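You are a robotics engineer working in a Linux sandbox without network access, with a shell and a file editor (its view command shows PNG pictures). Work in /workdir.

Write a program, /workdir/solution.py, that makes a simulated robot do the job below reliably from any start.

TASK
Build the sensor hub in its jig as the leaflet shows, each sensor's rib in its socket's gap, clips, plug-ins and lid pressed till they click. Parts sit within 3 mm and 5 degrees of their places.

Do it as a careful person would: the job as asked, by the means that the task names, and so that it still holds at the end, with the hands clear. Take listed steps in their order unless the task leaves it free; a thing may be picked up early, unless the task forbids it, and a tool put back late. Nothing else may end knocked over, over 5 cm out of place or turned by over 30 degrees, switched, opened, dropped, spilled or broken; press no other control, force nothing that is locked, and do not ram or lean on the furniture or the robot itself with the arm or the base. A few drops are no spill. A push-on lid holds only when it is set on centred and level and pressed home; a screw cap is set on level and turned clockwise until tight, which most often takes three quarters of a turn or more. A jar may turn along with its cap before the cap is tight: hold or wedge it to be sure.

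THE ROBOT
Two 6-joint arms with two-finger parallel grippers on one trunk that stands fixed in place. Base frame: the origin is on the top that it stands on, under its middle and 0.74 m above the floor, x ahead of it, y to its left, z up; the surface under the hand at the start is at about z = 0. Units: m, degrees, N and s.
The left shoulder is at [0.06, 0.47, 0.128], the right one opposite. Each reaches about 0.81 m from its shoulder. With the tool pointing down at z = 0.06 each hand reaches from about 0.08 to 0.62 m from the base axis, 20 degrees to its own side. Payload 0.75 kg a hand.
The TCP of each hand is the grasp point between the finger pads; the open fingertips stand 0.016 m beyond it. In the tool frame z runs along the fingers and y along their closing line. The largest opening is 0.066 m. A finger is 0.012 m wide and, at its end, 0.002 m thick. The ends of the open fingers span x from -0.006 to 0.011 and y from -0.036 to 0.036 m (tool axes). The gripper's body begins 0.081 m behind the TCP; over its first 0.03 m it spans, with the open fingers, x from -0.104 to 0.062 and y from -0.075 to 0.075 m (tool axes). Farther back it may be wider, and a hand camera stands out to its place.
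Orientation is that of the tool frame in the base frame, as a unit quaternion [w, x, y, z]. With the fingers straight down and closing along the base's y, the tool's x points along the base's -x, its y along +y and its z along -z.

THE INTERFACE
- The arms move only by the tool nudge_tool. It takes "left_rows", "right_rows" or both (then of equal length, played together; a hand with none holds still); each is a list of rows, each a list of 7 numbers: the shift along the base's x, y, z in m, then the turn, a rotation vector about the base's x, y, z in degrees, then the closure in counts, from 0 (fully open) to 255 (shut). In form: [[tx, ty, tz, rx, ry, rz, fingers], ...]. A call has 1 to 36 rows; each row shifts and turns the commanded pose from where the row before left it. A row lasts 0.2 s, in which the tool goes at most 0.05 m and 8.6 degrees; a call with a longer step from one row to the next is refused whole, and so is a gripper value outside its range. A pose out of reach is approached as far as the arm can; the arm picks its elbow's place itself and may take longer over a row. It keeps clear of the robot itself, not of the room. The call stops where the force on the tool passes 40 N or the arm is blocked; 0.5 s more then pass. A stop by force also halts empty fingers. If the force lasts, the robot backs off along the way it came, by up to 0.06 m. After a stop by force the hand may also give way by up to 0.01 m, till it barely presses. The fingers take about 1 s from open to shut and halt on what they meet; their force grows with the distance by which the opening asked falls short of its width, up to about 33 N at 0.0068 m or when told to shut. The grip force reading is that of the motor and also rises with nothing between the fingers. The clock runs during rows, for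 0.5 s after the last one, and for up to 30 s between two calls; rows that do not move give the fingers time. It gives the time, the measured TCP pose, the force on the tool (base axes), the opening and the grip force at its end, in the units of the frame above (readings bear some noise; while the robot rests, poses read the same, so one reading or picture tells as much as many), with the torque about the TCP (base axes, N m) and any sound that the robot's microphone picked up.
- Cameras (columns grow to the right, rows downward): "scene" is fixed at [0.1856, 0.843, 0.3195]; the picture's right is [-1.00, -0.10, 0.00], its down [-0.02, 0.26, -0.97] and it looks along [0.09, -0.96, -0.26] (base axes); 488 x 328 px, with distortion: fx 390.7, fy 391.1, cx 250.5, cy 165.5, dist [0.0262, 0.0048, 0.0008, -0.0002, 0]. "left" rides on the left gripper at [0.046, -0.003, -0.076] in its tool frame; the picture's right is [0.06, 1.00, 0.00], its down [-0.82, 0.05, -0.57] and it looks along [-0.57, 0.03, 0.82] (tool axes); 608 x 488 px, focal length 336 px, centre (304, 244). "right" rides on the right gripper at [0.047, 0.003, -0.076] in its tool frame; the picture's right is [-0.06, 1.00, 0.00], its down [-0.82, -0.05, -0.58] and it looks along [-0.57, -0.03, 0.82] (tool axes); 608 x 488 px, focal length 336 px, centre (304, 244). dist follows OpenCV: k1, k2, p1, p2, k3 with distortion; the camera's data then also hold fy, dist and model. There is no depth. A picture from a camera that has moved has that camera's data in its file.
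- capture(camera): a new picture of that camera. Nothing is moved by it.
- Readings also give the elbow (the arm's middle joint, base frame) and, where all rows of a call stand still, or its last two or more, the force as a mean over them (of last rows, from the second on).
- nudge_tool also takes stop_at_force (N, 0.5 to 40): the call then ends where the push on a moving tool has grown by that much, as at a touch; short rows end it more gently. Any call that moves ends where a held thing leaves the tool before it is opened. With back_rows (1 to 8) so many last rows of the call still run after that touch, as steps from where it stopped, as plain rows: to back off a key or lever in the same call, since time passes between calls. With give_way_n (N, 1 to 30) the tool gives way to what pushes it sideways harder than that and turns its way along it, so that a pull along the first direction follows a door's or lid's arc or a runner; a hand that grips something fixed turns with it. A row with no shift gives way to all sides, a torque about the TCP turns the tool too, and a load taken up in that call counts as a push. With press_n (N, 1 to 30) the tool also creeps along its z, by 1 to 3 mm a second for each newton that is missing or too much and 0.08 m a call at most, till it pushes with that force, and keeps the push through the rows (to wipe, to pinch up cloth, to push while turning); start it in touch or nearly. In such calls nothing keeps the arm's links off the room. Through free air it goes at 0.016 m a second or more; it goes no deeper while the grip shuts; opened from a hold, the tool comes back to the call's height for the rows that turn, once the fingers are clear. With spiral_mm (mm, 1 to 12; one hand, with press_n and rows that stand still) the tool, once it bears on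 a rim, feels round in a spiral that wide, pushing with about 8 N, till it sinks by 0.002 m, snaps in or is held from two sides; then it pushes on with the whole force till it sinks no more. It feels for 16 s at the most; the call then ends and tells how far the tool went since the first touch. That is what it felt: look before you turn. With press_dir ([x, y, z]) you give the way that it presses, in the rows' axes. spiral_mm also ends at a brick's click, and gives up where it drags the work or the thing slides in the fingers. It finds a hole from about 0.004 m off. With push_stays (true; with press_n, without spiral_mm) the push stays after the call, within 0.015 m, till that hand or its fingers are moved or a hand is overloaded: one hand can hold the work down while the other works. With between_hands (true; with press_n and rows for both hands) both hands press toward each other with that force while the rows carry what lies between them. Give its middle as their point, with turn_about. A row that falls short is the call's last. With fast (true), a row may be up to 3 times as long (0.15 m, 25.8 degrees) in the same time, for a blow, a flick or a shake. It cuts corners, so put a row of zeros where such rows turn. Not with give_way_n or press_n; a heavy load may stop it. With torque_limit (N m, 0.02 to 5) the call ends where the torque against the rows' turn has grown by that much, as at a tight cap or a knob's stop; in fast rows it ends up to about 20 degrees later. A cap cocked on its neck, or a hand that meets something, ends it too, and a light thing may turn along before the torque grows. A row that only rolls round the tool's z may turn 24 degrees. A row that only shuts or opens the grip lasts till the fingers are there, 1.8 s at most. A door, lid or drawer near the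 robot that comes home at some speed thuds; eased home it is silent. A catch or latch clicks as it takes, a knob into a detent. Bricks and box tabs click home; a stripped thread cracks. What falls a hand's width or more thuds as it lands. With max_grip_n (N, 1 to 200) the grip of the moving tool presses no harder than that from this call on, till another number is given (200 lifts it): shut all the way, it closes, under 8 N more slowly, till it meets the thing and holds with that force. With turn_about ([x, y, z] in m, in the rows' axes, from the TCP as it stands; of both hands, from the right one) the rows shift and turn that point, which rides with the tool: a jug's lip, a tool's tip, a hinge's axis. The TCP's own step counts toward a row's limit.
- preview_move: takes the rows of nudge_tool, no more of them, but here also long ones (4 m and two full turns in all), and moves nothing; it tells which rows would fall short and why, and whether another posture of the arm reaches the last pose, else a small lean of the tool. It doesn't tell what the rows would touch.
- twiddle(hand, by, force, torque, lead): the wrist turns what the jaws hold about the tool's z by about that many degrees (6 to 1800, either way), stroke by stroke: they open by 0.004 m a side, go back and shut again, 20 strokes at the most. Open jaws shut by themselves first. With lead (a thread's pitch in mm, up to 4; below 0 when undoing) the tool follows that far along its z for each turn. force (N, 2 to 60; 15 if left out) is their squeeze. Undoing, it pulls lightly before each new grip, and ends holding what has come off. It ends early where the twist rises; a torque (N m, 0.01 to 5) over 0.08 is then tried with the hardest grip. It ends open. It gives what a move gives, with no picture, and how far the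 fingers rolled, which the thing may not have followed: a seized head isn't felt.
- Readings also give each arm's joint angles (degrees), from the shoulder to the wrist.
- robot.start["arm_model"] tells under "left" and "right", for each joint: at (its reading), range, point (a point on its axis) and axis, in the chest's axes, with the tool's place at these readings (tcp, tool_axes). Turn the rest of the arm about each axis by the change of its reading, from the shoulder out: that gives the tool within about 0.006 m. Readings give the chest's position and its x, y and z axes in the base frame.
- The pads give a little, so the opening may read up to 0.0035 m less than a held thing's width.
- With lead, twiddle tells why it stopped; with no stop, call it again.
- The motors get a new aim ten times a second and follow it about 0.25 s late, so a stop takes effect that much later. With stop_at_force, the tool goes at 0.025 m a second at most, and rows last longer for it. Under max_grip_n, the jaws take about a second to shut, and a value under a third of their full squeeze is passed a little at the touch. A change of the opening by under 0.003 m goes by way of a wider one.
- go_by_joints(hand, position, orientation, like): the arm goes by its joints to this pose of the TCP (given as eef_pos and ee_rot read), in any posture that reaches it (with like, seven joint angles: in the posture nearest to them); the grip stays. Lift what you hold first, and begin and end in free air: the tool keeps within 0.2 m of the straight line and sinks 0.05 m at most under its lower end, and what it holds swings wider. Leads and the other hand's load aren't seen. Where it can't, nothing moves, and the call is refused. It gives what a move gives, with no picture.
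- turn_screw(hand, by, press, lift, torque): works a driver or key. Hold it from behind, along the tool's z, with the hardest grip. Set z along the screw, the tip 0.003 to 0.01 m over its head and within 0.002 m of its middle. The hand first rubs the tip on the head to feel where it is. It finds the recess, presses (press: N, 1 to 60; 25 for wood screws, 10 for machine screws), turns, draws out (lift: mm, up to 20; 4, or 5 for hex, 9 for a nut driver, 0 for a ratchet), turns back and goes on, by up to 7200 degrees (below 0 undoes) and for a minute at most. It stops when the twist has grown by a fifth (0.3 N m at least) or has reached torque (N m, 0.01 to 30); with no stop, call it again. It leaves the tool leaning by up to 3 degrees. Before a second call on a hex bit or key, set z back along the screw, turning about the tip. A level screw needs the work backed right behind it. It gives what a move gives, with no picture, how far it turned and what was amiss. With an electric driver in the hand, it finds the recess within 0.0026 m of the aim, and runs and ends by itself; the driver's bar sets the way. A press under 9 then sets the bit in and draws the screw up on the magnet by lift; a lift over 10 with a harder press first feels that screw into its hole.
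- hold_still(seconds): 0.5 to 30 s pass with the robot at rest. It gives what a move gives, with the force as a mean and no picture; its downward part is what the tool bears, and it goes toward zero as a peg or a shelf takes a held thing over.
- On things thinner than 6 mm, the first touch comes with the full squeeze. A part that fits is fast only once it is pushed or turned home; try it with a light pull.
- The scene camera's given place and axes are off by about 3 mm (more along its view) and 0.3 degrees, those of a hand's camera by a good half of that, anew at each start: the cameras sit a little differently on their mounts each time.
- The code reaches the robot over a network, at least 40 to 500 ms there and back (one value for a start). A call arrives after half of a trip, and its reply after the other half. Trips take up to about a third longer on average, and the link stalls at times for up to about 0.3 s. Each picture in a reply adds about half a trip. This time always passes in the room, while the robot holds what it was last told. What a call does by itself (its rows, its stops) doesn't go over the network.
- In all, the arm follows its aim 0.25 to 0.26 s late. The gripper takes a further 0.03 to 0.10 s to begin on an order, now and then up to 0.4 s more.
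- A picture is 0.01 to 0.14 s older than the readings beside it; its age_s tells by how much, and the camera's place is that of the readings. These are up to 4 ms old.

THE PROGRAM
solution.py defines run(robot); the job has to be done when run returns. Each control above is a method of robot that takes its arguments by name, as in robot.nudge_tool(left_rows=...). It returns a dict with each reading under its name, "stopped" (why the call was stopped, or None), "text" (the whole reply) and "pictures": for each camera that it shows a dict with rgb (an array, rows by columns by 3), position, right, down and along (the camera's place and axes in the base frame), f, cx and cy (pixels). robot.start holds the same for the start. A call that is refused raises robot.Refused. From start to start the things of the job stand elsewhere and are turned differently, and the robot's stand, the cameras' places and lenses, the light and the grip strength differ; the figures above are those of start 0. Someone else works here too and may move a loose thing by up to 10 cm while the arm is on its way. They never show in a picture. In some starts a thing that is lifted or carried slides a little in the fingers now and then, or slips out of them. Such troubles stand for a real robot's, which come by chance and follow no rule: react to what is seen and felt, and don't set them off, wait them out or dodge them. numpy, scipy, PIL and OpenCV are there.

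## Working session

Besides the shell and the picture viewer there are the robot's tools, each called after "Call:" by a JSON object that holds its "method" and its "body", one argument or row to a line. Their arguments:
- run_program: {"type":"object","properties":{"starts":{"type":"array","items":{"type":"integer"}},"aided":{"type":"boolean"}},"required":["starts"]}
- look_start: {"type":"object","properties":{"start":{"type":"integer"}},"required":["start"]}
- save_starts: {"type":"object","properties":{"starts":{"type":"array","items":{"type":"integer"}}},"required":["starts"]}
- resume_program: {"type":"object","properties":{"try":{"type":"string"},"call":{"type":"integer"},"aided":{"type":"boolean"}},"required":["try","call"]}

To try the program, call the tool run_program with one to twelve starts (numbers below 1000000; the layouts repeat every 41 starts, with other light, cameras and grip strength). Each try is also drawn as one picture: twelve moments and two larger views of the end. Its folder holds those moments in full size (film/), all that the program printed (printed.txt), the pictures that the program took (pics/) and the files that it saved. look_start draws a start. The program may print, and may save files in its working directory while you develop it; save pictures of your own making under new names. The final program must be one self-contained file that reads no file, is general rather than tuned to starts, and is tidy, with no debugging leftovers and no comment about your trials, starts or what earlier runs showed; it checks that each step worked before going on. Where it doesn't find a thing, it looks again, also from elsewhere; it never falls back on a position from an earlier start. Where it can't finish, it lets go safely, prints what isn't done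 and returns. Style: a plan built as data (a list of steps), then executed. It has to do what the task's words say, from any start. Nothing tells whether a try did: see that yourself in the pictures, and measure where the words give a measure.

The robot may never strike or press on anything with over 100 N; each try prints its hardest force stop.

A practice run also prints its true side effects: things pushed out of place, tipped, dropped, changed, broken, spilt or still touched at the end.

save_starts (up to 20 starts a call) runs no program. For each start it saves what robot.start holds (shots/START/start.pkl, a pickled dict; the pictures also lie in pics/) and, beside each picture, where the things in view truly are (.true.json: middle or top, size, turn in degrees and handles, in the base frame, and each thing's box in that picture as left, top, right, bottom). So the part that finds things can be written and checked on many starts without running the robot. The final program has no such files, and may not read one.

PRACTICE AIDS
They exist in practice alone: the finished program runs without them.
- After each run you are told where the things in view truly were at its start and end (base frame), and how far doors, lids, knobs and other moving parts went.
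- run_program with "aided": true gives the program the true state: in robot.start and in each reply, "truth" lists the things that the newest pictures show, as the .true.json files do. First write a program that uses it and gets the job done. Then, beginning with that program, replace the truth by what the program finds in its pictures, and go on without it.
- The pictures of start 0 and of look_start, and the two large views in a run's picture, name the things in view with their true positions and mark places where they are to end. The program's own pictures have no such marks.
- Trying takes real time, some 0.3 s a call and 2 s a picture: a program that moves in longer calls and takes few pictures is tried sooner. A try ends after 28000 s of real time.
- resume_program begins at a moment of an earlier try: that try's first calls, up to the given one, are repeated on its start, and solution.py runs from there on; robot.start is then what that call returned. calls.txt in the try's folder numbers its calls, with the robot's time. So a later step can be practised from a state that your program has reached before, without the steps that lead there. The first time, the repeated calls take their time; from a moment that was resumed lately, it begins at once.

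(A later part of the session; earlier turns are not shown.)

```bash
cd /workdir && cat src/00_head.py src/10_solids.py src/20_models.py
```

```text
"""Builds the sensor hub in its jig.

The leaflet's steps are held in PLAN.  Every part is found in the hand cameras' pictures by
fitting a solid model to its edges, is carried by whichever arm and grasp suit both its present
and its final pose (by way of a free spot on the bench where none does), is lined up by eye,
pushed home and checked before the next step begins.
"""
import itertools
from collections import namedtuple

import cv2
import numpy as np
from scipy.spatial.transform import Rotation

cv2.setNumThreads(1)

MM = 1e-3
DEG = np.pi / 180
UP = np.array([0.0, 0.0, 1.0])
DOWNWARD = np.diag([-1.0, 1.0, -1.0])
from devlog import trace, trace_move, trace_view, trace_fit  #dev


# ---------------------------------------------------------------------------- geometry

def rot_x(a):
    c, s = np.cos(a), np.sin(a)
    return np.array([[1.0, 0, 0], [0, c, -s], [0, s, c]])


def rot_y(a):
    c, s = np.cos(a), np.sin(a)
    return np.array([[c, 0, s], [0, 1.0, 0], [-s, 0, c]])


def rot_z(a):
    c, s = np.cos(a), np.sin(a)
    return np.array([[c, -s, 0], [s, c, 0], [0, 0, 1.0]])


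def from_rotvec(v):
    return cv2.Rodrigues(np.asarray(v, float))[0]


def to_rotvec(R):
    return Rotation.from_matrix(R).as_rotvec()


def frame(p=(0, 0, 0), R=None):
    T = np.eye(4)
    T[:3, 3] = p
    if R is not None:
        T[:3, :3] = R
    return T


def inverse(T):
    return frame(-T[:3, :3].T @ T[:3, 3], T[:3, :3].T)


def carry(T, points):
    return np.asarray(points) @ T[:3, :3].T + T[:3, 3]


def shifted(T, by):
    return frame(T[:3, 3] + by, T[:3, :3])


def nudged(T, twist):
    """T shifted by twist[:3] and turned about its own origin by twist[3:], both in outer axes."""
    return frame(T[:3, 3] + twist[:3], from_rotvec(twist[3:]) @ T[:3, :3])


def turned(T, angle, about=None):
    """T turned about the upright through a point, by default its own origin."""
    about = T[:3, 3] if about is None else about
    return frame(about, rot_z(angle)) @ frame(-about) @ T


def twist_between(A, B):
    """The twist that nudges A onto B."""
    return np.r_[B[:3, 3] - A[:3, 3], to_rotvec(B[:3, :3] @ A[:3, :3].T)]


def angle_between(A, B):
    return np.arccos(np.clip(((A[:3, :3] * B[:3, :3]).sum() - 1) / 2, -1, 1))


def lever(r):
    """The matrix that turns a twist about a point into the same twist about that point plus r."""
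    M = np.eye(6)
    M[:3, 3:] = np.cross(r, np.eye(3))
    return M


def norm(v):
    return np.linalg.norm(v, axis=-1)


def unit(v):
    v = np.asarray(v, float)
    return v / np.maximum(norm(v), 1e-12)[..., None]


def wrap(a):
    return (a + np.pi) % (2 * np.pi) - np.pi


def heading(v):
    return np.arctan2(v[1], v[0])


def tilt_of(T):
    return np.arccos(np.clip(T[2, 2], -1, 1))


def spread(xy, z, tilt, yaw):
    """Standard deviations of a twist, given in mm and degrees."""
    return np.array([xy * MM, xy * MM, z * MM, tilt * DEG, tilt * DEG, yaw * DEG])
# ---------------------------------------------------------------------------- solid models

PAINT = {
    'bench': (0.60, 0.71, 0.80), 'white': (0.92, 0.92, 0.90), 'black': (0.14, 0.14, 0.15),
    'alloy': (0.80, 0.80, 0.80), 'grey': (0.62, 0.63, 0.64), 'brass': (0.62, 0.50, 0.22),
    'pcb': (0.16, 0.36, 0.25), 'gold': (0.85, 0.75, 0.42), 'beige': (0.78, 0.74, 0.64),
    'green': (0.22, 0.58, 0.30), 'blue': (0.18, 0.33, 0.68), 'yellow': (0.92, 0.70, 0.15),
    'red': (0.78, 0.17, 0.15), 'maroon': (0.32, 0.10, 0.13), 'brown': (0.42, 0.27, 0.18),
    'lid': (0.78, 0.79, 0.78), 'dark': (0.30, 0.30, 0.31), 'floor': (0.53, 0.54, 0.55),
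    'tray': (0.33, 0.33, 0.35),
}

Solid = namedtuple('Solid', 'corners normals offsets edges paint')


def prism(low, high, z0, z1, paint, rounded=False):
    """A convex solid between two anticlockwise outlines, all in mm.

    An edge is (corner, corner, face, face, whether it shows only on the outline).
    """
    n = len(low)
    corners = np.r_[np.c_[low, np.full(n, z0)], np.c_[high, np.full(n, z1)]] * MM
    sides = unit(np.cross(np.roll(corners[:n], -1, 0) - corners[:n], corners[n:] - corners[:n]))
    normals = np.r_[sides, [-UP, UP]]
    offsets = np.r_[(sides * corners[:n]).sum(1), -z0 * MM, z1 * MM]
    edges = []
    for i in range(n):
        j = (i + 1) % n
        edges += [(i, j, i, n, 0), (n + i, n + j, i, n + 1, 0), (j, n + j, i, j, rounded)]
    return Solid(corners, normals, offsets, np.array(edges, int), paint)


def box(xs, ys, zs, paint):
    (x0, x1), (y0, y1) = sorted(xs), sorted(ys)
    outline = [(x0, y0), (x1, y0), (x1, y1), (x0, y1)]
    return prism(outline, outline, *zs, paint)


def slab(centre, size, zs, paint):
    (x, y), (a, b) = centre, np.array(size) / 2
    return box((x - a, x + a), (y - b, y + b), zs, paint)


def disc(centre, radius, zs, paint, top_radius=None, sides=16):
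    a = np.arange(sides) * 2 * np.pi / sides
    ring = np.c_[np.cos(a), np.sin(a)] * (1 + (np.pi / sides) ** 2 / 3)
    return prism(centre + radius * ring, centre + (top_radius or radius) * ring, *zs, paint, True)


def walls(centre, size, thick, zs, paint, gap=None):
    """Four walls round a rectangle; the front one may have a gap between two x offsets."""
    (x, y), (a, b) = centre, np.array(size) / 2
    front = [(-a, gap[0]), (gap[1], a)] if gap else [(-a, a)]
    return ([box((x + u, x + v), (y - b, y - b + thick), zs, paint) for u, v in front]
            + [box((x - a, x + a), (y + b - thick, y + b), zs, paint)]
            + [box((x + s * a, x + s * (a - thick)), (y - b + thick, y + b - thick), zs, paint) for s in (-1, 1)])


def placed(solids, T):
    out = []
    for s in solids:
        normals = s.normals @ T[:3, :3].T
        out.append(s._replace(corners=carry(T, s.corners), normals=normals, offsets=s.offsets + normals @ T[:3, 3]))
    return out


Outline = namedtuple('Outline', 'points tangents faces edge along')


class Shape:
    """A union of convex solids that can be ray-traced and tells which of its edges show."""

    def __init__(self, solids, creases=True):
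        self.solids, self.creases = solids, creases
        self.offsets = np.concatenate([s.offsets for s in solids])
        self.first = np.cumsum([0] + [len(s.normals) for s in solids])
        self.normals = np.concatenate([s.normals for s in solids] + [[UP]])
        self.paints = np.array([s.paint for s in solids for _ in s.normals] + ['bench'])
        self.colours = np.log([PAINT[p] for p in self.paints])
        self.ends = np.concatenate([s.corners[s.edges[:, :2]] for s in solids])
        self.sides = np.concatenate([s.edges[:, 2:4] + k for s, k in zip(solids, self.first)])
        self.rounded = np.concatenate([s.edges[:, 4] for s in solids]) > 0
        self.middles = np.array([s.corners.mean(0) for s in solids])
        self.radii = np.array([norm(s.corners - m).max() for s, m in zip(solids, self.middles)])
        self.corners = np.concatenate([s.corners for s in solids])
        self.low, self.high = self.corners.min(0), self.corners.max(0)
        self.middle = (self.low + self.high) / 2
        self.radius = norm(self.corners - self.middle).max()
        self.probes = self.along_edges(np.arange(len(self.ends)), norm(self.ends[:, 1] - self.ends[:, 0]), 80)[0]

    def along_edges(self, edges, lengths, count):
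        """That many points spread evenly over these edges: the points, their edges and how far along they lie."""
        total = np.cumsum(lengths)
        marks = (np.arange(count) + 0.5) * lengths.sum() / max(count, 1)
        k = np.searchsorted(total, marks)
        along = 0.1 + 0.8 * (total[k] - marks) / lengths[k]
        a, b = self.ends[edges[k], 0], self.ends[edges[k], 1]
        return a + along[:, None] * (b - a), edges[k], along

    def trace(self, eye, rays):
        """Distance to, and index of, the first face on each unit ray (inf and -1 for none)."""
        depth, face = np.full(len(rays), np.inf), np.full(len(rays), -1)
        to = self.middles - eye
        near = (to @ rays.T) ** 2 >= ((to * to).sum(1) - self.radii ** 2)[:, None]
        for k in np.flatnonzero(near.any(1)):
            s, i = self.solids[k], np.flatnonzero(near[k])
            slope = s.normals @ rays[i].T + 1e-15
            t = (s.offsets - s.normals @ eye)[:, None] / slope
            entries = np.where(slope < 0, t, -np.inf)
            enter = entries.max(0)
            hit = (enter < np.where(slope > 0, t, np.inf).min(0)) & (enter < depth[i]) & (enter > 0)
            depth[i[hit]] = enter[hit]
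            face[i[hit]] = entries[:, hit].argmax(0) + self.first[k]
        return depth, face

    def outline(self, eye, pitch, aside):
        """Points on the edges seen from eye, an angle of pitch apart, with the faces either side."""
        a, b = self.ends[:, 0], self.ends[:, 1]
        front = np.einsum('ijk,ik->ij', self.normals[self.sides], eye - a) > 0
        shown = np.flatnonzero(np.where(self.rounded, front[:, 0] ^ front[:, 1], front.any(1)))
        length = norm(unit(a[shown] - eye) - unit(b[shown] - eye)) / pitch
        points, edge, along = self.along_edges(shown, length, int(length.sum()))
        tangents, rays = unit(b - a)[edge], unit(points - eye)
        across = unit(np.cross(rays, tangents)) * aside
        depth, face = self.trace(eye, np.r_[rays, unit(rays - across), unit(rays + across)])
        n = len(points)
        faces = face[n:].reshape(2, n).T
        alike = ((self.paints[faces[:, 0]] == self.paints[faces[:, 1]])
                 & ((self.normals[faces[:, 0]] * self.normals[faces[:, 1]]).sum(1) > (0.6 if self.creases else -2)))
        keep = (depth[:n] > norm(points - eye) - 0.3 * MM) & ~alike
        return Outline(points[keep], tangents[keep], faces[keep], edge[keep], along[keep])

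    def shades(self, up):
        """Log colour of each face under light from above; the last is the background's."""
        return self.colours + np.log(0.68 + 0.32 * np.r_[self.normals[:-1] @ up, 1])[:, None]

    def distance(self, points):
        """About how far outside the shape each point lies."""
        return np.maximum.reduceat(self.normals[:-1] @ points.T - self.offsets[:, None], self.first[:-1]).min(0)
# ---------------------------------------------------------------------------- the kit
# Sizes in mm.  Each model stands on z = 0, with x along the hub's length and y toward its back.

STUDS = [(-56, -36), (-56, 36), (46, -36), (56, 36)]
RELAY_SOCKETS = [(-30, 32), (30, 32)]
SENSOR_SOCKETS = [(-39, 0), (-13, 0), (13, 0), (39, 0)]
FUSE_SOCKET, BLOCK_SOCKET, HEATSINK = (18, -32), (-20, -32), (0, 32)
CORNERS = list(itertools.product((-1, 1), repeat=2))
LEDGE, FLOOR, SPACER_HEIGHT, BOARD_THICKNESS, TRAY_FLOOR = 12.8, 14.1, 12.8, 1.6, 4.0


def jig_solids():
    """The jig with the hub's base in it."""
    solids = [slab((0, 0), (221, 157.2), (0, 8), 'alloy'), slab((0, 0), (160, 102), (8, FLOOR), 'floor')]
    solids += walls((0, 0), (170, 112), 5, (8, LEDGE), 'grey') + walls((0, 0), (162.6, 104.6), 3.55, (10, 20.4), 'grey')
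    for a, b in CORNERS:
        solids += [box((a * 85.1, a * 95.7), (b * 35.4, b * 66.7), (8, 11.45), 'black'),
                   box((a * 60.5, a * 85.1), (b * 56.2, b * 66.7), (8, 11.45), 'black'),
                   disc((a * 103.8, b * 71.85), 4.3, (8, 8.3), 'dark')]
    for stud in STUDS:
        solids += [disc(stud, 2, (FLOOR, 34.3), 'brass', sides=12), disc(stud, 2, (34.3, 38), 'brass', 0.9, 12)]
    return solids


def board_solids():
    top = BOARD_THICKNESS
    solids = [slab((0, 0), (133.3, 91.8), (0, top), 'pcb'), slab(HEATSINK, (22, 16), (top, 4), 'grey')]
    solids += [slab((x, HEATSINK[1]), (1.9, 16), (4, 23.6), 'grey') for x in np.linspace(-10.05, 10.05, 6)]
    for stud in STUDS:
        solids += [disc(stud, 5.56, (1, top + 0.02), 'gold'), disc(stud, 3.4, (1, top + 0.04), 'dark')]
    solids += walls(FUSE_SOCKET, (20.9, 8), 1.5, (top, 8.1), 'black')
    solids += walls(BLOCK_SOCKET, (30.1, 19.1), 2.3, (top, 7.5), 'green')
    for socket in SENSOR_SOCKETS:
        solids += walls(socket, (25.2, 15.2), 2.3, (top, 5.2), 'beige', (2.25, 6.84))
    for socket in RELAY_SOCKETS:
        solids += walls(socket, (25.1, 20.1), 2.3, (top, 7.5), 'black')
    return solids


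def spacer_solids():
    return [disc((0, 0), 6.2, (0, SPACER_HEIGHT), 'white'), disc((0, 0), 2.5, (-0.03, SPACER_HEIGHT + 0.03), 'dark')]


def clip_solids():
    return [disc((0, 0), 6.5, (0, 14), 'yellow'), disc((0, 0), 2.5, (-0.03, 1), 'dark')]


def relay_solids():
    return [slab((0, 0), (20, 15), (0, 24), 'blue'), slab((0, 0), (12.6, 8.5), (23, 24.05), 'white')]


def fuse_solids():
    return ([slab((0, 0), (18.4, 3.7), (6.7, 16.7), 'red'), slab((0, 0), (19, 4.8), (16.7, 19), 'red')]
            + [slab((x, 0), (5.3, 1.5), (0, 6.7), 'alloy') for x in (-4.7, 4.7)])


def block_solids():
    solids = [slab((0, 0), (25, 14.1), (0, 18), 'green')]
    for x in (-8.7, -2.9, 2.9, 8.7):
        solids += [disc((x, 0), 2, (17, 19.2), 'dark', sides=10), slab((x, -7.05), (3.8, 0.1), (9.8, 15.1), 'black')]
    return solids


def sensor_solids():
    return [slab((0, 0), (20, 10), (0, 12.5), 'white'), box((3.1, 6.2), (-4, -7.65), (0, 9.7), 'white'),
            box((-9.3, -0.45), (-0.3, 0.3), (12.5, 30.3), 'brown'), box((-8.8, -0.8), (-1.5, 1.5), (30.3, 36.5), 'black')]


def lid_solids():
    return ([slab((0, 0), (170, 112), (0, 46), 'lid'), slab((0, 0), (99.7, 31.2), (46, 66), 'maroon')]
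            + [slab((k * 10.14, y), (3.1, 13.9), (45, 46.05), 'dark') for k in range(-4, 5) for y in (-35.1, 35.1)])


def tray_solids():
    return (walls((0, 0), (230, 140), 5.5, (0, 7.5), 'black') + walls((0, 0), (225.5, 135.5), 1, (7.5, 10), 'black')
            + [slab((0, 0), (224, 134), (0, TRAY_FLOOR), 'tray')])


def leaflet_solids():
    return [prism([(-212, -96), (212, -96), (212, 96), (-212, 96)], [(-212, 52), (212, 52), (212, 60), (-212, 60)],
                  0, 265, 'lid')]


def foot_solids():
    """An arm's foot."""
    return [disc((0, 0), 108, (0, 2), 'black'), disc((0, 0), 70, (0, 130), 'black')]


def mast_solids():
    return ([disc((0, 0), 52, (0, 55), 'black'), disc((-5, 0), 48, (55, 120), 'black', 32)]
            + placed([disc((0, 0), 22, (0, 400), 'black')], frame((0, 0, 0.06), rot_y(-0.3))))


# turns: in how many turns about its upright it is the same.  rests: the ways in which it may lie, in degrees about x and y.
Kind = namedtuple('Kind', 'solids count turns rests', defaults=[1, 1, []])
KINDS = {
    'jig': Kind(jig_solids), 'mast': Kind(mast_solids), 'leaflet': Kind(leaflet_solids), 'foot': Kind(foot_solids),
    'tray': Kind(tray_solids, 2, 2), 'board': Kind(board_solids), 'lid': Kind(lid_solids, 1, 2),
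    'spacer': Kind(spacer_solids, 4, 24, [(0, 0), (90, 0)]),
    'clip': Kind(clip_solids, 4, 24, [(0, 0), (90, 0), (180, 0)]),
    'relay': Kind(relay_solids, 2, 2, [(0, 0), (90, 0), (0, 90), (180, 0)]),
    'fuse': Kind(fuse_solids, 1, 2, [(88, 0), (120, 0), (60, 0), (25, 0), (0, 0), (0, 90), (180, 0)]),
    'block': Kind(block_solids, 1, 1, [(0, 0), (90, 0), (-90, 0), (0, 90), (0, -90), (180, 0)]),
    'sensor': Kind(sensor_solids, 4, 1, [(0, 0), (90, -10), (-90, 0), (0, 90), (0, -90)]),
}
SHAPES = {name: Shape(kind.solids(), creases=name != 'tray') for name, kind in KINDS.items()}
SMALL = [name for name, kind in KINDS.items() if kind.rests]

# Each finger is a wedge: rows of z, lowest x, highest x, inner y and outer y (tool axes, y from its pad).
FINGER = np.array([(-35, -19.5, 19.6, 4.7, 20), (16.5, -1.8, 8.1, 0, 1.9)])
FINGERTIP = np.array([3.1, 0, 16.5]) * MM
HAND_BODY = [((-24, 24), (-75, 75), (-105, -55)), ((40, 62), (-10, 10), (-95, -70)), ((-108, -20), (-22, 22), (-140, -85))]
WIDEST = 0.066


def finger_solids(opening):
    def outline(row, side):
        _, x0, x1, y0, y1 = row
        return [(x, side * (y + opening / 2 / MM)) for x, y in [(x0, y0), (x1, y0), (x1, y1), (x0, y1)][::side]]
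    return [prism(outline(FINGER[0], side), outline(FINGER[1], side), *FINGER[:, 0], 'black') for side in (-1, 1)]


def knuckle_solids(opening):
    return [box((-22, 25), side * (opening / 2 / MM + np.array([6, 60])), (-66, -40), 'black') for side in (-1, 1)]


def hand_points():
    """Points on the shut hand, how each moves along y with the opening, and the room that each needs."""
    points = []
    for z in (16.5, 14, 11, 7, 2, -4, -11, -19, -28, -40):
        x0, x1, y0, y1 = FINGER[1, 1:] + (FINGER[0, 1:] - FINGER[1, 1:]) * (16.5 - z) / 51.5
        for x, y in itertools.product(np.linspace(x0, x1, 5), np.linspace(y0, y1, 2 if z > 5 else 3)):
            points += [(x, side * y, z, side / 2, 0.06 * (16.5 - z)) for side in (-1, 1)]
    for x, y, side in itertools.product((-22, 0, 25), (6, 22, 38), (-1, 1)):
        points.append((x, side * y, -42, side / 2, 5))
    for spans in HAND_BODY:
        grid = itertools.product(*(np.linspace(a, b, 2 + (b - a) // 25) for a, b in spans))
        points += [(*point, 0, 8) for point in grid]
    points += [(0, 0, z, 0, 50) for z in (-130, -165, -200)]
    points = np.array(points)
    return points[:, :3] * MM, np.outer(points[:, 3], (0, 1, 0)), points[:, 4] * MM


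HAND_POINTS, HAND_SLIDES, HAND_ROOM = hand_points()
```

```bash
cd /workdir && cat src/30_view.py src/40_arm.py
```

```text
# ---------------------------------------------------------------------------- pictures

# Rows: brightness, red against blue, green against magenta.  Hue counts for more, as shadows spare it.
TONES = np.array([[1 / 3, 1 / 3, 1 / 3], [0.9, 0, -0.9], [-0.5, 1, -0.5]], np.float32)
BENCH_TONE = TONES @ np.log(PAINT['bench'])


def camera_pose(picture):
    u, _, v = np.linalg.svd(np.c_[picture['right'], picture['down'], picture['along']])
    return frame(picture['position'], u @ v)


class View:
    """A hand camera's picture, taken at the joint angles q, with the best known pose of that camera."""

    def __init__(self, picture, arm, q, opening):
        self.picture, self.arm, self.q, self.opening = picture, arm, q, opening
        self.rgb = picture['rgb']
        self.f = picture['f']
        self.centre = np.array([picture['cx'], picture['cy']]) - 0.5
        self.smooth = cv2.GaussianBlur(self.rgb.astype(np.float32), (0, 0), 0.7) + 8
        self.refresh()

    def refresh(self):
        """Takes over what is now known of the arm; clear marks the pixels that no finger hides."""
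        self.tool = self.arm.pose_at(self.q)
        self.pose = self.tool @ self.arm.mount
        hidden = np.ones(self.rgb.shape[:2], np.uint8)
        hidden[1:-1, 1:-1] = 0
        for solid in finger_solids(self.opening) + knuckle_solids(self.opening):
            pixels = self.project(carry(self.tool, solid.corners))
            cv2.fillConvexPoly(hidden, cv2.convexHull(np.round(pixels).astype(np.int32)), 1)
        self.clear = 1 - cv2.dilate(hidden, np.ones((5, 5), np.uint8))

    @property
    def eye(self):
        return self.pose[:3, 3]

    def project(self, points):
        local = (points - self.eye) @ self.pose[:3, :3]
        return self.f * local[..., :2] / np.maximum(local[..., 2:], 0.012) + self.centre

    def rays(self, pixels):
        flat = (np.asarray(pixels, float) - self.centre) / self.f
        return unit(np.concatenate([flat, np.ones_like(flat[..., :1])], -1)) @ self.pose[:3, :3].T

    def on_level(self, pixels, z):
        rays = self.rays(pixels)
        return self.eye + rays * (z - self.eye[2]) / np.minimum(rays[..., 2:], -1e-3)

    def shows(self, pixels):
        h, w = self.clear.shape
        u, v = np.clip(np.round(pixels), 0, (w - 1, h - 1)).astype(int).T
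        return self.clear[v, u].T > 0

    def tones(self, blur):
        return cv2.transform(cv2.log(cv2.GaussianBlur(self.smooth, (0, 0), blur)), TONES)

    def share(self, shape, T):
        """How much of the shape lies in the clear part of the picture."""
        return self.shows(self.project(carry(T, shape.probes))).mean()


def cast_rays(things, eye, rays):
    """How far each ray runs till it meets one of the things, and the tone and the normal's rise there."""
    depth = np.full(len(rays), np.inf)
    tone, rise = np.tile(BENCH_TONE, (len(rays), 1)), np.ones(len(rays))
    for thing in things:
        shape, T = thing.shape, thing.pose
        to = carry(T, shape.middle) - eye
        near = np.flatnonzero((rays @ to) ** 2 >= to @ to - shape.radius ** 2)
        if len(near):
            d, face = shape.trace(carry(inverse(T), eye), rays[near] @ T[:3, :3])
            nearer = d < depth[near]
            hit, face = near[nearer], face[nearer]
            depth[hit], tone[hit], rise[hit] = d[nearer], shape.shades(T[2, :3])[face] @ TONES.T, shape.normals[face] @ T[2, :3]
    return depth, tone, rise


def sample(image, pixels):
    """The image at an n x m array of pixel positions."""
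    return cv2.remap(image, np.ascontiguousarray(pixels, np.float32), None, cv2.INTER_LINEAR,
                     borderMode=cv2.BORDER_REPLICATE)


class Edges:
    """The edges that a shape at about the pose T shows in one view."""

    def __init__(self, view, shape, T, pitch, scene=(), whole=False):
        self.view = view
        outline = shape.outline(carry(inverse(T), view.eye), pitch / view.f, 1.3 / view.f)
        points = carry(T, outline.points)
        rays = unit(points - view.eye)
        keep = view.shows(view.project(points)) | whole
        keep[keep] = cast_rays(scene, view.eye, rays[keep])[0] > norm(points[keep] - view.eye) - 1.5 * MM
        self.outline = Outline(*(column[keep] for column in outline))
        self.across = unit(np.cross(rays[keep], self.outline.tangents @ T[:3, :3].T))
        self.sides = (shape.shades(T[2, :3]) @ TONES.T)[self.outline.faces]
        point, side = np.nonzero(self.outline.faces < 0)
        beside = unit(rays[keep][point] + (2 * side[:, None] - 1) * self.across[point] * 1.3 / view.f)
        self.sides[point, side] = cast_rays(scene, view.eye, beside)[1]
        self.contrast = unit(self.sides[:, 1] - self.sides[:, 0])

    def __len__(self):
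        return len(self.contrast)

    def project(self, T):
        """Pixels, and unit normals in the picture, of the edge points."""
        points = carry(T, self.outline.points)
        pixels = self.view.project(points)
        along = unit(self.view.project(points + 1e-4 * self.outline.tangents @ T[:3, :3].T) - pixels)
        return pixels, along[:, ::-1] * (-1, 1)

    def match(self, T, reach):
        """Finds the likeliest picture edge within reach pixels of each model edge point."""
        pixels, self.normals = self.project(T)
        steps = np.arange(-np.ceil(reach) - 2, np.ceil(reach) + 2.1)
        line = pixels[:, None] + steps[:, None] * self.normals[:, None]
        along = (self.normals[:, ::-1] * (1, -1))[:, None]
        profile = sum(sample(self.view.smooth, line + k * along) for k in (-1.5, 0, 1.5))
        slope = ((profile[:, 2:] - profile[:, :-2]) / (2 * profile.mean(1, keepdims=True))) @ TONES.T
        agreed = np.einsum('ntc,nc->nt', slope, self.contrast)
        strength = 0.5 * (norm(slope) + agreed)
        before, here, after = strength[:, :-2], strength[:, 1:-1], strength[:, 2:]
        steps = steps[2:-2]
        merit = np.where((here > before) & (here >= after), np.sqrt(np.abs(here)), 0) * np.exp(-(steps / reach) ** 2)
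        pick = np.arange(len(pixels)), merit.argmax(1)
        a, b, c = before[pick], here[pick], after[pick]
        offset = steps[pick[1]] + np.clip(0.5 * (a - c) / np.minimum(a - 2 * b + c, -1e-9), -0.5, 0.5)
        self.found = pixels + offset[:, None] * self.normals
        self.seen = self.view.shows(pixels) & self.view.shows(self.found)
        self.weight = np.clip((b - 0.008) / 0.03, 0, 1) * (merit[pick] > 0) * self.seen

    def misses(self, T):
        """Pixels from each model edge to its match, and their derivative by a twist of T."""
        R = self.view.pose[:3, :3]
        arms = self.outline.points @ T[:3, :3].T
        local = (arms + T[:3, 3] - self.view.eye) @ R
        flat = local[:, :2] / local[:, 2:]
        miss = ((self.found - self.view.centre - self.view.f * flat) * self.normals).sum(1)
        push = np.c_[self.normals, -(self.normals * flat).sum(1)] @ R.T * (self.view.f / local[:, 2:])
        return miss, np.c_[push, np.cross(arms, push)]


class Fit(namedtuple('Fit', 'pose score count information')):
    """score is the share of the count of edge points that the pictures bear out."""

    @property
    def merit(self):
        return self.count * (self.score - 0.45)


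def fit(views, shape, T, doubt, reaches=(6, 3, 2), pitch=4, prior=None, scene=()):
    """Refines the pose T of a shape on the edges of the views; doubt is the prior's spread."""
    prior = T if prior is None else prior
    stiffness = np.diag(doubt ** -2.0)
    information, score, count = np.zeros((6, 6)), 0.0, 0
    for reach in reaches:
        sets = [e for e in (Edges(view, shape, T, pitch, scene) for view in views) if len(e) > 5]
        if not sets:
            return Fit(T, 0.0, 0, np.zeros((6, 6)))
        for _ in range(2):
            for edges in sets:
                edges.match(T, reach)
            trust = np.concatenate([edges.weight for edges in sets])
            for scale in (0.6, 0.4, 0.3):
                miss, slope = (np.concatenate(x) for x in zip(*(edges.misses(T) for edges in sets)))
                weight = trust / (1 + (miss / (scale * reach)) ** 2) ** 2
                information = (slope.T * weight) @ slope
                pull = slope.T @ (weight * miss) + stiffness @ twist_between(T, prior)
                T = nudged(T, np.linalg.solve(information + stiffness, pull))
        count = sum(edges.seen.sum() for edges in sets)
        score = (trust * np.exp(-0.5 * miss ** 2)).sum() / max(count, 1)
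    return Fit(T, score, count, information)


def search(views, shape, guesses, radius, step, points=120, scene=()):
    """Slides each guessed pose over the bench, up to radius each way: (score, pose) for each, best first."""
    steps = np.arange(-round(radius / step), round(radius / step) + 1) * step
    shifts = np.stack(np.meshgrid(steps, steps, 0), -1).reshape(-1, 3)
    agreed, seen = np.zeros((2, len(guesses), len(shifts)))
    for view in views:
        distance = norm(carry(guesses[0], shape.middle) - view.eye)
        blur = max(1.2, view.f * step / distance)
        tones = np.dstack([view.tones(0.6 * blur), view.clear])
        R = view.pose[:3, :3]
        moves = (shifts @ R).astype(np.float32)
        for k, T in enumerate(guesses):
            edges = Edges(view, shape, T, max(2.0, 10 * view.f * shape.radius / distance / points), scene, whole=True)
            if not len(edges):
                continue
            some = slice(None, None, 1 + len(edges) // (2 * points))
            sides = []
            for side in (-0.7, 0.7):
                beside = carry(T, edges.outline.points[some]) + side * blur * distance / view.f * edges.across[some]
                local = ((beside - view.eye) @ R).astype(np.float32)[:, None] + moves
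                flat = local[..., :2] / np.maximum(local[..., 2:], 0.01)
                sides.append(sample(tones, flat * view.f + view.centre.astype(np.float32)))
            clear = sides[0][..., 3] * sides[1][..., 3]
            match = ((sides[1] - sides[0])[..., :3] @ edges.contrast[some, :, None].astype(np.float32))[..., 0]
            agreed[k] += (clear * match / (np.abs(match) + 0.15)).mean(0)
            seen[k] += clear.mean(0)
    scores = agreed / (seen + 0.3)
    return sorted(((s.max(), shifted(T, shifts[s.argmax()])) for s, T in zip(scores, guesses)), key=lambda r: -r[0])
# ---------------------------------------------------------------------------- arms

UPPER_ARM, FOREARM, HAND = 0.30594, 0.30, 0.1997
JOINT_ZEROS = np.array([0, 11.21, -11.18, 0, 0, 0]) * DEG
JOINT_RANGE = np.array([(-170, -60, 12, -150, 12, -168), (170, 79, 150, 150, 120, 168)]) * DEG
SLACK = np.array([0.17, 0.75, 0.42, 0.1, 0.2, 0.3]) * DEG      # how far a joint trails its aim, by friction
STIFFNESS = np.array([43.0, 265, 227, 78, 37, 10.4])            # N m per radian

# How far the readings may be off: joint zeros, sag under weight, the tool's frame and the stand's.
ERROR_SPREAD = np.r_[np.full(6, 3 * DEG), np.full(6, 0.7 * DEG), spread(3, 3, 1, 1), spread(3, 3, 1, 1)]


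class Arm:
    """One arm with its gripper and camera.  Poses are best guesses of the truth; joint angles are as read."""

    def __init__(self, robot, side):
        self.robot, self.side = robot, side
        self.shoulder = np.add(robot.start['arm_model'][side]['point'][1], robot.start['chest position'])
        self.inward = -np.sign(self.shoulder[1])
        self.signs = np.array([self.inward, 1, 1, self.inward, 1, self.inward])
        self.set_error(np.zeros(len(ERROR_SPREAD)))
        self.read(robot.start)
        self.aim = self.q
        self.closure = 0.0
        self.given_mount = inverse(self.chain(self.q)[2]) @ camera_pose(robot.start['pictures'][side])
        self.mount = self.given_mount

    def set_error(self, error):
        self.error = error
        self.tool_error = nudged(np.eye(4), error[12:18])
        self.stand_error = nudged(frame(self.shoulder), error[18:]) @ frame(-self.shoulder)

    def read(self, reply):
        self.reply = reply
        self.opening = reply[self.side + '_opening']
        self.force = np.array(reply[self.side + '_ft_force'])
        q = self.signs * np.delete(reply[self.side + '_joint angles'], 2) * DEG + JOINT_ZEROS
        miss = reply[self.side + '_eef_pos'] - self.chain(q)[2][:3, 3]
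        self.q = q + np.linalg.pinv(self.jacobian(q)[:3]) @ miss

    def chain(self, q):
        """A point on each joint's axis, those axes, and the tool's pose."""
        upper = rot_z(q[0]) @ rot_y(q[1])
        fore = upper @ rot_y(q[2]) @ rot_z(q[3])
        tool = fore @ rot_y(q[4]) @ rot_z(q[5])
        elbow = self.shoulder + UPPER_ARM * upper[:, 2]
        wrist = elbow + FOREARM * fore[:, 2]
        return (np.array([self.shoulder, self.shoulder, elbow, wrist, wrist, wrist]),
                np.array([UP, upper[:, 1], upper[:, 1], fore[:, 2], fore[:, 1], tool[:, 2]]),
                frame(wrist + HAND * tool[:, 2], tool))

    def jacobian(self, q):
        pivots, axes, tool = self.chain(q)
        return np.r_[np.cross(axes, tool[:3, 3] - pivots).T, axes.T]

    def weight(self, q):
        """The torque of the arm's own weight about each joint."""
        pivots, axes, tool = self.chain(q)
        links = [(7.8, pivots[1:3].mean(0), 1), (7.4, pivots[2:4].mean(0), 2), (7.8, carry(tool, (-0.005, 0, -0.12)), 5)]
        levers = sum(newtons * (middle - pivots) * (np.arange(6) <= last)[:, None] for newtons, middle, last in links)
        return axes[:, 1] * levers[:, 0] - axes[:, 0] * levers[:, 1]

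    def bend(self, q):
        return self.error[:6] + self.error[6:12] * self.weight(q)

    def pose_at(self, q):
        return self.stand_error @ self.chain(q + self.bend(q))[2] @ self.tool_error

    @property
    def pose(self):
        return self.pose_at(self.q)

    def error_slopes(self, q):
        """The tool's twist for each entry of the error."""
        J, T, zero = self.jacobian(q + self.bend(q)), self.pose_at(q), np.zeros((3, 3))
        return np.c_[J, J * self.weight(q), np.block([[T[:3, :3], zero], [zero, T[:3, :3]]]),
                     lever(T[:3, 3] - self.shoulder)]

    def joints_for(self, T):
        """The joint angles for a tool pose, and whether they reach it; if not, they come near."""
        T = inverse(self.stand_error) @ T @ inverse(self.tool_error)
        wrist = T[:3, 3] - HAND * T[:3, 2] - self.shoulder
        elbow = np.arccos(np.clip((wrist @ wrist - UPPER_ARM ** 2 - FOREARM ** 2) / (2 * UPPER_ARM * FOREARM), -1, 1))
        stretched = elbow < JOINT_RANGE[0, 2]
        elbow = max(elbow, JOINT_RANGE[0, 2])
        lift = (np.arctan2(norm(wrist[:2]), wrist[2])
                - np.arctan2(FOREARM * np.sin(elbow), UPPER_ARM + FOREARM * np.cos(elbow)))
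        M = (rot_z(heading(wrist)) @ rot_y(lift + elbow)).T @ T[:3, :3]
        true = np.array([heading(wrist), lift, elbow, heading(M[:, 2]), tilt_of(M), np.arctan2(M[2, 1], -M[2, 0])])
        q = true - self.bend(true - self.bend(true))
        q[5] = wrap(q[5])
        within = np.clip(q, *JOINT_RANGE)
        return within, not stretched and (within == q).all()

    def send(self, aims, **options):
        """Leads the joints' aim through these angles; tells whether the call ran to its end."""
        rows, last = [], self.chain(self.aim)[2]
        for q in aims:
            T = self.chain(q)[2]
            step = twist_between(last, T)
            n = int(max(norm(step[:3]) / 0.045, norm(step[3:]) / (8.4 * DEG))) + 1
            rows += [np.r_[step[:3] / n, step[3:] / n / DEG, self.closure].tolist()] * n
            last = T
        self.aim = aims[-1]
        for first in range(0, len(rows), 36):
            self.read(self.robot.nudge_tool(**{self.side + '_rows': rows[first:first + 36]}, **options))
            trace_move(self, rows, options)  #dev
            if self.reply['stopped']:
                self.aim = self.q
                return False
        return True

    def follow(self, path):
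        """Goes through these joint angles in free air, leading each joint by its slack."""
        aims, last, lead = [], self.q, np.clip(self.aim - self.q, -SLACK, SLACK)
        for q in path:
            moving = np.abs(q - last) > 0.03 * DEG
            lead = np.where(moving, np.sign(q - last) * SLACK, lead)
            last = np.where(moving, q, last)
            aims.append(last + lead)
        done = self.send(aims + aims[-1:])
        if done:
            self.aim = self.q + lead
        return done

    def line(self, A, B, step=0.012):
        """Joint angles along the straight way between two tool poses."""
        twist = twist_between(A, B)
        n = int(norm(twist[:3]) / step + norm(twist[3:]) / (6 * DEG)) + 1
        return [self.joints_for(nudged(A, twist * (k + 1) / n))[0] for k in range(n)]

    def miss(self, T):
        """How far the fingertips are from where they would be at the pose T."""
        return carry(T, FINGERTIP) - carry(self.pose, FINGERTIP)

    def go(self, T, within=None):
        """Goes straight to the pose T, and corrects till it is within that distance of it."""
        for _ in range(4):
            if not self.follow(self.line(self.pose, T)):
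                return False
            trace('   miss', self.miss(T) / MM, twist_between(self.pose, T)[3:] / DEG)  #dev
            if within is None or norm(self.miss(T) * (1, 1, 0.6)) < within:
                return True
        return False

    def open_to(self, width):
        self.closure = float(np.clip(255 * (1 - width / WIDEST), 0, 255))
        self.send([self.aim] * 2)

    def look(self):
        picture = self.robot.capture(camera=self.side)['pictures'][self.side]
        miss = twist_between(self.chain(self.q)[2], camera_pose(picture) @ inverse(self.given_mount))
        self.q = self.q + np.linalg.solve(self.jacobian(self.q), miss)
        view = View(picture, self, self.q, self.opening)
        trace_view(view, picture, miss)  #dev
        return view

    def find_fingers(self, views):
        """Learns how the camera sits on the hand from the outline of the open fingers in these views."""
        still = np.percentile([view.rgb for view in views], 60, axis=0)
        view = View(dict(views[0].picture, rgb=still), self, self.q, WIDEST)
        view.pose = self.given_mount
        view.clear[:] = 0
        view.clear[100:300, 40:-40] = 1
        fingers = Shape(finger_solids(views[0].opening), creases=False)
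        found = fit([view], fingers, np.eye(4), spread(1.6, 1.6, 0.2, 0.2), (20, 14, 8, 4, 2, 2), 3)
        trace('fingers', found.score, twist_between(np.eye(4), found.pose) / spread(1, 1, 1, 1))  #dev
        self.mount = inverse(found.pose) @ self.given_mount
```

```bash
cd /workdir && cat src/50_bench.py src/55_calibrate.py src/60_find.py; ps aux | grep python | head; cat /tmp/o1
```

```text
# ---------------------------------------------------------------------------- the bench

class Thing:
    """Something on the bench, in a hand or in the hub."""

    def __init__(self, name, pose):
        self.name, self.shape, self.pose = name, SHAPES[name], pose

    @property
    def middle(self):
        return carry(self.pose, self.shape.middle)

    def distance(self, points, room=0.0, limit=0.05):
        """The least distance, up to the limit, to any of these points with that much room round each."""
        local = carry(inverse(self.pose), np.atleast_2d(points))
        room = np.broadcast_to(room, len(local))
        near = np.maximum(local - self.shape.high, self.shape.low - local).max(1) - room < limit
        return min(limit, (self.shape.distance(local[near]) - room[near]).min()) if near.any() else limit


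def outlook(arm, bearing, radius, height, spin, lean):
    """A tool pose by its bearing from the shoulder, the camera's turn from there, and the lean that way."""
    bearing, spin = arm.inward * bearing * DEG, arm.inward * spin * DEG
    place = np.r_[arm.shoulder[:2], height] + radius * rot_z(bearing)[:, 0]
    return frame(place, rot_z(bearing + spin) @ rot_y(-lean * DEG) @ DOWNWARD)


WORK_MIDDLE = (0.25, 0, 0)
LANDMARKS = ('jig', 'board', 'lid', 'tray')
BENCH_X, BENCH_Y = (-0.24, 0.78), (-0.59, 0.59)
# ---------------------------------------------------------------------------- calibration

Sighting = namedtuple('Sighting', 'view thing in_tool whiten')


def sighting(view, thing, found):
    """What a fit in one view says of a thing's pose in the tool's frame, and how firmly."""
    arm_doubt = lever(found.pose[:3, 3] - view.tool[:3, 3]) * spread(0.3, 0.3, 0.07, 0.07)
    doubt = np.linalg.inv(found.information / 4 + np.diag(spread(50, 50, 20, 20) ** -2)) + arm_doubt @ arm_doubt.T
    return Sighting(view, thing, inverse(view.tool) @ found.pose, np.linalg.inv(np.linalg.cholesky(doubt)))


def adjust(arms, sightings, rounds=4):
    """Finds the arms' errors, and the poses of the things lying flat on the bench, that agree with the sightings."""
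    things = list(dict.fromkeys(s.thing for s in sightings))
    sizes = [len(ERROR_SPREAD)] * len(arms) + [6] * len(things)
    columns = {key: slice(end - size, end) for key, size, end in zip(arms + things, sizes, np.cumsum(sizes))}
    stiffness = np.concatenate([ERROR_SPREAD] * len(arms) + [spread(300, 0.2, 0.05, 90)] * len(things)) ** -2
    for _ in range(rounds):
        level = [twist_between(t.pose, frame(t.pose[:3, 3] * (1, 1, 0), rot_z(heading(t.pose[:, 0])))) for t in things]
        normal, pull = np.diag(stiffness), stiffness * np.concatenate([-arm.error for arm in arms] + level)
        for s in sightings:
            arm = s.view.arm
            tool = arm.pose_at(s.view.q)
            slopes = np.zeros((6, len(pull)))
            slopes[:, columns[arm]] = s.whiten @ lever(s.thing.pose[:3, 3] - tool[:3, 3]) @ arm.error_slopes(s.view.q)
            slopes[:, columns[s.thing]] = -s.whiten
            miss = s.whiten @ twist_between(tool @ s.in_tool, s.thing.pose)
            weight = 1 / np.sqrt(1 + miss @ miss / 10)
            normal += weight * slopes.T @ slopes
            pull += weight * slopes.T @ miss
        step = np.linalg.solve(normal, pull)
        for arm in arms:
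            arm.set_error(arm.error + step[columns[arm]])
        for thing in things:
            thing.pose = nudged(thing.pose, step[columns[thing]])


def spot(view, shape, T, radius, turns):
    """The best fit of a large shape in one view whose pose is only roughly known."""
    starts = search([view], shape, [turned(T, turn * DEG) for turn in turns], radius, 5 * MM)[:2]
    fits = [fit([view], shape, start, spread(20, 15, 5, 5), (12, 8, 5, 3, 2), 5) for _, start in starts]
    return max(fits, key=lambda found: found.score)


def find_jig(arms, views):
    """The jig and its sightings, by which the arms are calibrated as they come in."""
    jig = Thing('jig', frame(WORK_MIDDLE))
    share = lambda view: view.share(jig.shape, jig.pose)
    fits = [spot(view, jig.shape, jig.pose, 0.13, range(0, 180, 6)) for view in sorted(views, key=share)[-4:]]
    best = max(fits, key=lambda found: found.score)
    trace('jig first', [round(f.score, 2) for f in fits])  #dev
    if best.score < 0.4:
        return None, []
    jig.pose, sightings = best.pose, []
    for view in sorted(views, key=share, reverse=True):
        view.refresh()
        if share(view) > 0.3:
            found = spot(view, jig.shape, jig.pose, 0.06, (-8, -4, 0, 4, 8))
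            trace('jig', view.id, share(view), found.score, twist_between(jig.pose, found.pose) / spread(1, 1, 1, 1))  #dev
            if found.score > 0.42:
                sightings.append(sighting(view, jig, found))
                adjust(arms, sightings)
    for view in views:
        view.refresh()
    studs = Shape([solid for solid in jig.shape.solids if solid.paint == 'brass'])
    jig.pose = max((jig.pose, turned(jig.pose, np.pi)),
                   key=lambda T: search([s.view for s in sightings], studs, [T], MM, MM)[0][0])
    return jig, sightings


def recalibrate(arms, views, things, reaches):
    """Fits the large things in each view by itself, and adjusts the arms to all those sightings."""
    sightings = []
    for view, thing in itertools.product(views, things):
        if thing.name in LANDMARKS and view.share(thing.shape, thing.pose) > 0.25 and norm(thing.middle - view.eye) < 0.55:
            found = fit([view], thing.shape, thing.pose, spread(10, 10, 3, 3), reaches,
                        scene=[other for other in things if other is not thing])
            if found.score > 0.45:
                sightings.append(sighting(view, thing, found))
    adjust(arms, sightings, 6)
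    for view in views:
        view.refresh()
    return sightings
# ---------------------------------------------------------------------------- finding things

def grid(pitch, z, xs=BENCH_X, ys=BENCH_Y):
    return np.stack(np.meshgrid(np.arange(*xs, pitch), np.arange(*ys, pitch), z, indexing='ij'), -1)[:, :, 0]


def heights(things, points):
    """The height of the topmost surface at each point of the bench."""
    eye = np.add(WORK_MIDDLE, 100 * UP)
    rays = unit(np.reshape(points, (-1, 3)) - eye)
    return np.maximum(eye[2] + rays[:, 2] * cast_rays(things, eye, rays)[0], 0).reshape(np.shape(points)[:-1])


def middling(layers, weights):
    """The weighted median of a stack of layers."""
    order = layers.argsort(0)
    total = np.take_along_axis(np.broadcast_to(weights, layers.shape), order, 0).cumsum(0)
    middle = np.take_along_axis(order, (total >= total[-1] / 2).argmax(0)[None], 0)
    return np.take_along_axis(layers, middle, 0)[0]


def colour_cast(views):
    """How the tones in one camera's views differ from those of the paints, judged by the bare bench."""
    points = grid(0.01, 0, (0.05, 0.5), (-0.45, 0.45)).reshape(1, -1, 3)
    tones = np.concatenate([sample(v.tones(2), v.project(points))[v.shows(v.project(points))] for v in views])
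    return np.median(tones[tones[:, 1] < np.median(tones[:, 1])], 0) - BENCH_TONE


def from_above(views, points):
    """The tones that the views agree on at a level grid of points."""
    layers, weights = [np.broadcast_to(BENCH_TONE, points.shape)], [np.full(points.shape[:2], 0.01)]
    for view in views:
        pixels = view.project(points)
        layers.append(sample(view.tones(1.5), pixels) - view.arm.cast)
        weights.append(view.shows(pixels) / norm(points - view.eye) ** 2)
    return middling(np.array(layers, np.float32), np.array(weights, np.float32)[..., None])


def find_large(views, name, level, count=1, scene=(), where=lambda points: True, pitch=4 * MM):
    """Finds things by matching their look from above, at the height of level, and then fitting their edges."""
    shape = SHAPES[name]
    reach = pitch * round(shape.radius / pitch + 3)
    points = grid(pitch, level)
    bench = from_above(views, points)
    bench[cv2.dilate(heights(scene, points), np.ones((3, 3))) > 0] = BENCH_TONE
    bench = cv2.copyMakeBorder(bench, *[round(reach / pitch)] * 4, cv2.BORDER_CONSTANT, value=BENCH_TONE.tolist())
    patch = grid(pitch, level, *[(-reach, reach + pitch / 2)] * 2)
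    yaws = np.arange(0, 360 / KINDS[name].turns, 6) * DEG
    likeness = []
    for yaw in yaws:
        look = cast_rays([Thing(name, frame(R=rot_z(yaw)))], 10 * UP, unit(patch.reshape(-1, 3) - 10 * UP))[1]
        look = cv2.GaussianBlur(look.reshape(patch.shape).astype(np.float32), (0, 0), 0.7)
        likeness.append(cv2.matchTemplate(bench, look, cv2.TM_CCOEFF_NORMED))
    best, fits = np.max(likeness, 0) * where(points), []
    for _ in range(count + 2):
        cell = np.unravel_index(best.argmax(), best.shape)
        best[norm(points - points[cell]) < 0.6 * shape.radius] = -1
        T = frame(points[cell] * (1, 1, 0), rot_z(yaws[np.argmax([layer[cell] for layer in likeness])]))
        chosen = best_views(views, shape, T, 8)
        flips = range(0, 360, 180 * KINDS[name].turns)
        guesses = [turned(T, (turn + flip) * DEG) for turn in range(-12, 13, 4) for flip in flips]
        T = search(chosen, shape, guesses, shape.radius / 3, shape.radius / 24)[0][1]
        T = search(chosen, shape, [turned(T, turn * DEG) for turn in range(-3, 4)], shape.radius / 10, 3 * MM)[0][1]
        fits.append(fit(chosen, shape, T, spread(15, 0.5, 0.1, 5), (8, 5, 3, 2), 6, scene=scene))
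    fits.sort(key=lambda found: -found.score)
    trace(name, [round(float(f.score), 2) for f in fits])  #dev
    return [Thing(name, found.pose) for found in fits[:count] if found.score > 0.3]


def best_views(views, shape, T, count):
    worth = [view.share(shape, T) / norm(carry(T, shape.middle) - view.eye) for view in views]
    return [views[k] for k in np.argsort(worth)[::-1][:count] if worth[k] > 0]


def oddness(view, things):
    """At half size: how much each pixel differs from the level surface that it should show, and where that can be told."""
    tones = view.tones(1.0)[::2, ::2]
    size = tones.shape[:2]
    rays = view.rays(np.stack(np.meshgrid(*(2 * np.arange(n) for n in size[::-1])), -1))
    usable = (view.clear[::2, ::2] > 0) & (rays[..., 2] < -0.5)
    _, tone, rise = cast_rays(things, view.eye, rays[usable])
    surface = np.zeros(size, np.float32)
    surface[usable] = np.where(rise > 0.95, np.round(tone[:, 0], 2), 0)
    odd, valid = np.zeros((*size, 3), np.float32), np.zeros(size, np.float32)
    scale = view.f / 2 / view.eye[2]
    window = (2 * int(0.012 * scale) + 1,) * 2
    mean = lambda image: cv2.blur(cv2.blur(image, window), window)
    for value, count in zip(*np.unique(surface[surface != 0], return_counts=True)):
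        if count > (0.03 * scale) ** 2:
            weight = inside = cv2.erode((surface == value).astype(np.float32), np.ones((3, 3)))
            for _ in range(3):
                off = tones - mean(tones * weight[..., None]) / (mean(weight) + 1e-6)[..., None]
                weight = inside / (1 + (off * off).sum(2) / 0.01)
            odd += off * inside[..., None]
            valid += inside
    strength = np.minimum(norm(odd * np.float32([0.6, 1, 1])), 0.6)
    blur = lambda image: cv2.GaussianBlur(image, (0, 0), 0.003 * scale)
    return blur(strength) / np.maximum(blur(valid), 0.6), blur(valid)


def odd_spots(views, things, least, pitch=3 * MM):
    """Places, oddest first, where the views agree that there is something besides the known things."""
    points = grid(pitch, 0)
    points[..., 2] = heights(things, points) + 6 * MM
    layers, weights = [np.zeros(points.shape[:2])], [np.full(points.shape[:2], 1.0)]
    for view in views:
        odd, valid = sample(np.dstack(oddness(view, things)), view.project(points) / 2).transpose(2, 0, 1)
        layers.append(odd)
        weights.append((valid > 0.45) / norm(points - view.eye) ** 3)
    odd = cv2.GaussianBlur(middling(np.array(layers, np.float32), np.array(weights, np.float32)), (0, 0), 1.2)
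    xx, yy, xy = (cv2.Sobel(odd, -1, *order) for order in ((2, 0), (0, 2), (1, 1)))
    roundness = -(xx + yy) / 2 - np.hypot((xx - yy) / 2, xy)
    peaks = (roundness >= cv2.dilate(roundness, np.ones((7, 7)))) & (roundness > least) & (odd > 0.04)
    return points[peaks][np.argsort(-roundness[peaks])] - 6 * MM * UP


def resting(shape, R, place):
    """The pose of a shape that is turned by R and lies on the point place."""
    corners = shape.corners @ R.T
    middle = (corners.min(0) + corners.max(0)) / 2
    return frame(place - np.r_[middle[:2], corners[:, 2].min()], R)


def rest_poses(name, place, rest, step=15):
    """The poses of a part that lies in one way at a place, however it is turned."""
    R = rot_y(rest[1] * DEG) @ rot_x(rest[0] * DEG)
    yaws = np.arange(0, 360 / (KINDS[name].turns if abs(R[2, 2]) > 0.99 else 1), step) * DEG
    return [resting(SHAPES[name], rot_z(yaw) @ R, place) for yaw in yaws]


def painted(views, place, name):
    """The area near a place that has the main colour of that kind of part, in the view that shows most."""
    paint = (TONES @ SHAPES[name].colours[0])[1:]
    points = grid(MM, 8 * MM, *[(-0.012, 0.0125)] * 2) + place
    areas = [0]
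    for view in views:
        pixels = view.project(points)
        tones = np.log(sample(view.smooth, pixels)) @ TONES.T - view.arm.cast
        hue = tones[..., 1:]
        if norm(paint) > 0.2:
            like = (unit(hue) @ unit(paint) > 0.92) & (norm(hue) > 0.3 + max(0, BENCH_TONE[1:] @ unit(paint)))
        else:
            like = (norm(hue) < 0.17) & (tones[..., 0] > BENCH_TONE[0] - 0.6)
        areas.append((like & view.shows(pixels)).sum())
    return max(areas) * MM ** 2


def identify(views, name, place, scene, radius=12 * MM, enough=0.8):
    """The best fit of one kind of part lying somehow near a place; a score of enough ends the search."""
    shape, fits = SHAPES[name], []
    scene = [thing for thing in scene if thing.distance(place) < 0.04]
    ground = [thing for thing in scene if thing.name == 'tray']
    for rest in KINDS[name].rests:
        starts = []
        for _, T in search(views, shape, rest_poses(name, place, rest), radius, 1.5 * MM, 50, ground):
            if len(starts) < 4 and all(angle_between(T, other) > 55 * DEG for other in starts):
                starts.append(T)
        doubt = spread(4, 1, 1 if abs(starts[0][2, 2]) > 0.99 else 6, 10)
        fits += [fit(views, shape, T, doubt, (5, 3, 2), 2.5, scene=scene) for T in starts]
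        best = max(fits, key=lambda found: found.merit)
        if best.score > enough:
            break
    return best


def views_of(views, place, things, count):
    """The nearest views that have a clear sight of a place."""
    probes = place + np.array([(0, 0, 12), (9, 0, 6), (-9, 0, 6), (0, 9, 6), (0, -9, 6)]) * MM
    worth = []
    for view in views:
        shown = view.shows(view.project(probes))
        if shown.any():
            shown &= cast_rays(things, view.eye, unit(probes - view.eye))[0] > norm(probes - view.eye) - 15 * MM
        worth.append(shown.mean() ** 3 / norm(place - view.eye))
    return [views[k] for k in np.argsort(worth)[::-1][:count] if worth[k] > 0.2]


def find_small(views, things, where, least=0.015, most=45):
    """The small parts, with their scores, that the views show besides the known things at places that pass where."""
    finds = []
    for place in list(filter(where, odd_spots(views, things, least)))[:most]:
        scene = things + [thing for thing, _ in finds]
        if any(thing.distance(place + 4 * MM * UP) < 4 * MM for thing in scene if thing.name in SMALL):
            continue
        chosen = views_of(views, place, scene, 7)
        names = [name for name in SMALL if painted(chosen, place, name) > 25 * MM ** 2]
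        fits = {name: identify(chosen[:4], name, place, scene) for name in names}
        if 'clip' in fits and 'spacer' in fits and norm(fits['clip'].pose[:2, 3] - fits['spacer'].pose[:2, 3]) < 8 * MM:
            del fits['spacer']
        name = max(fits, key=lambda n: fits[n].merit, default=None)
        trace('  spot', (place / MM).round(), len(chosen), {n: round(float(f.score), 2) for n, f in fits.items()})  #dev
        if name and fits[name].score > 0.55 and fits[name].count > 15:
            thing = Thing(name, fits[name].pose)
            inside = carry(thing.pose, 0.7 * thing.shape.probes + 0.3 * thing.shape.middle)
            if all(other.distance(inside) > -1 * MM for other in scene):
                finds.append((thing, fits[name].score))
    return finds
agent     2822  0.0  0.0   4320  2596 ?        S    12:01   0:00 grep python
```

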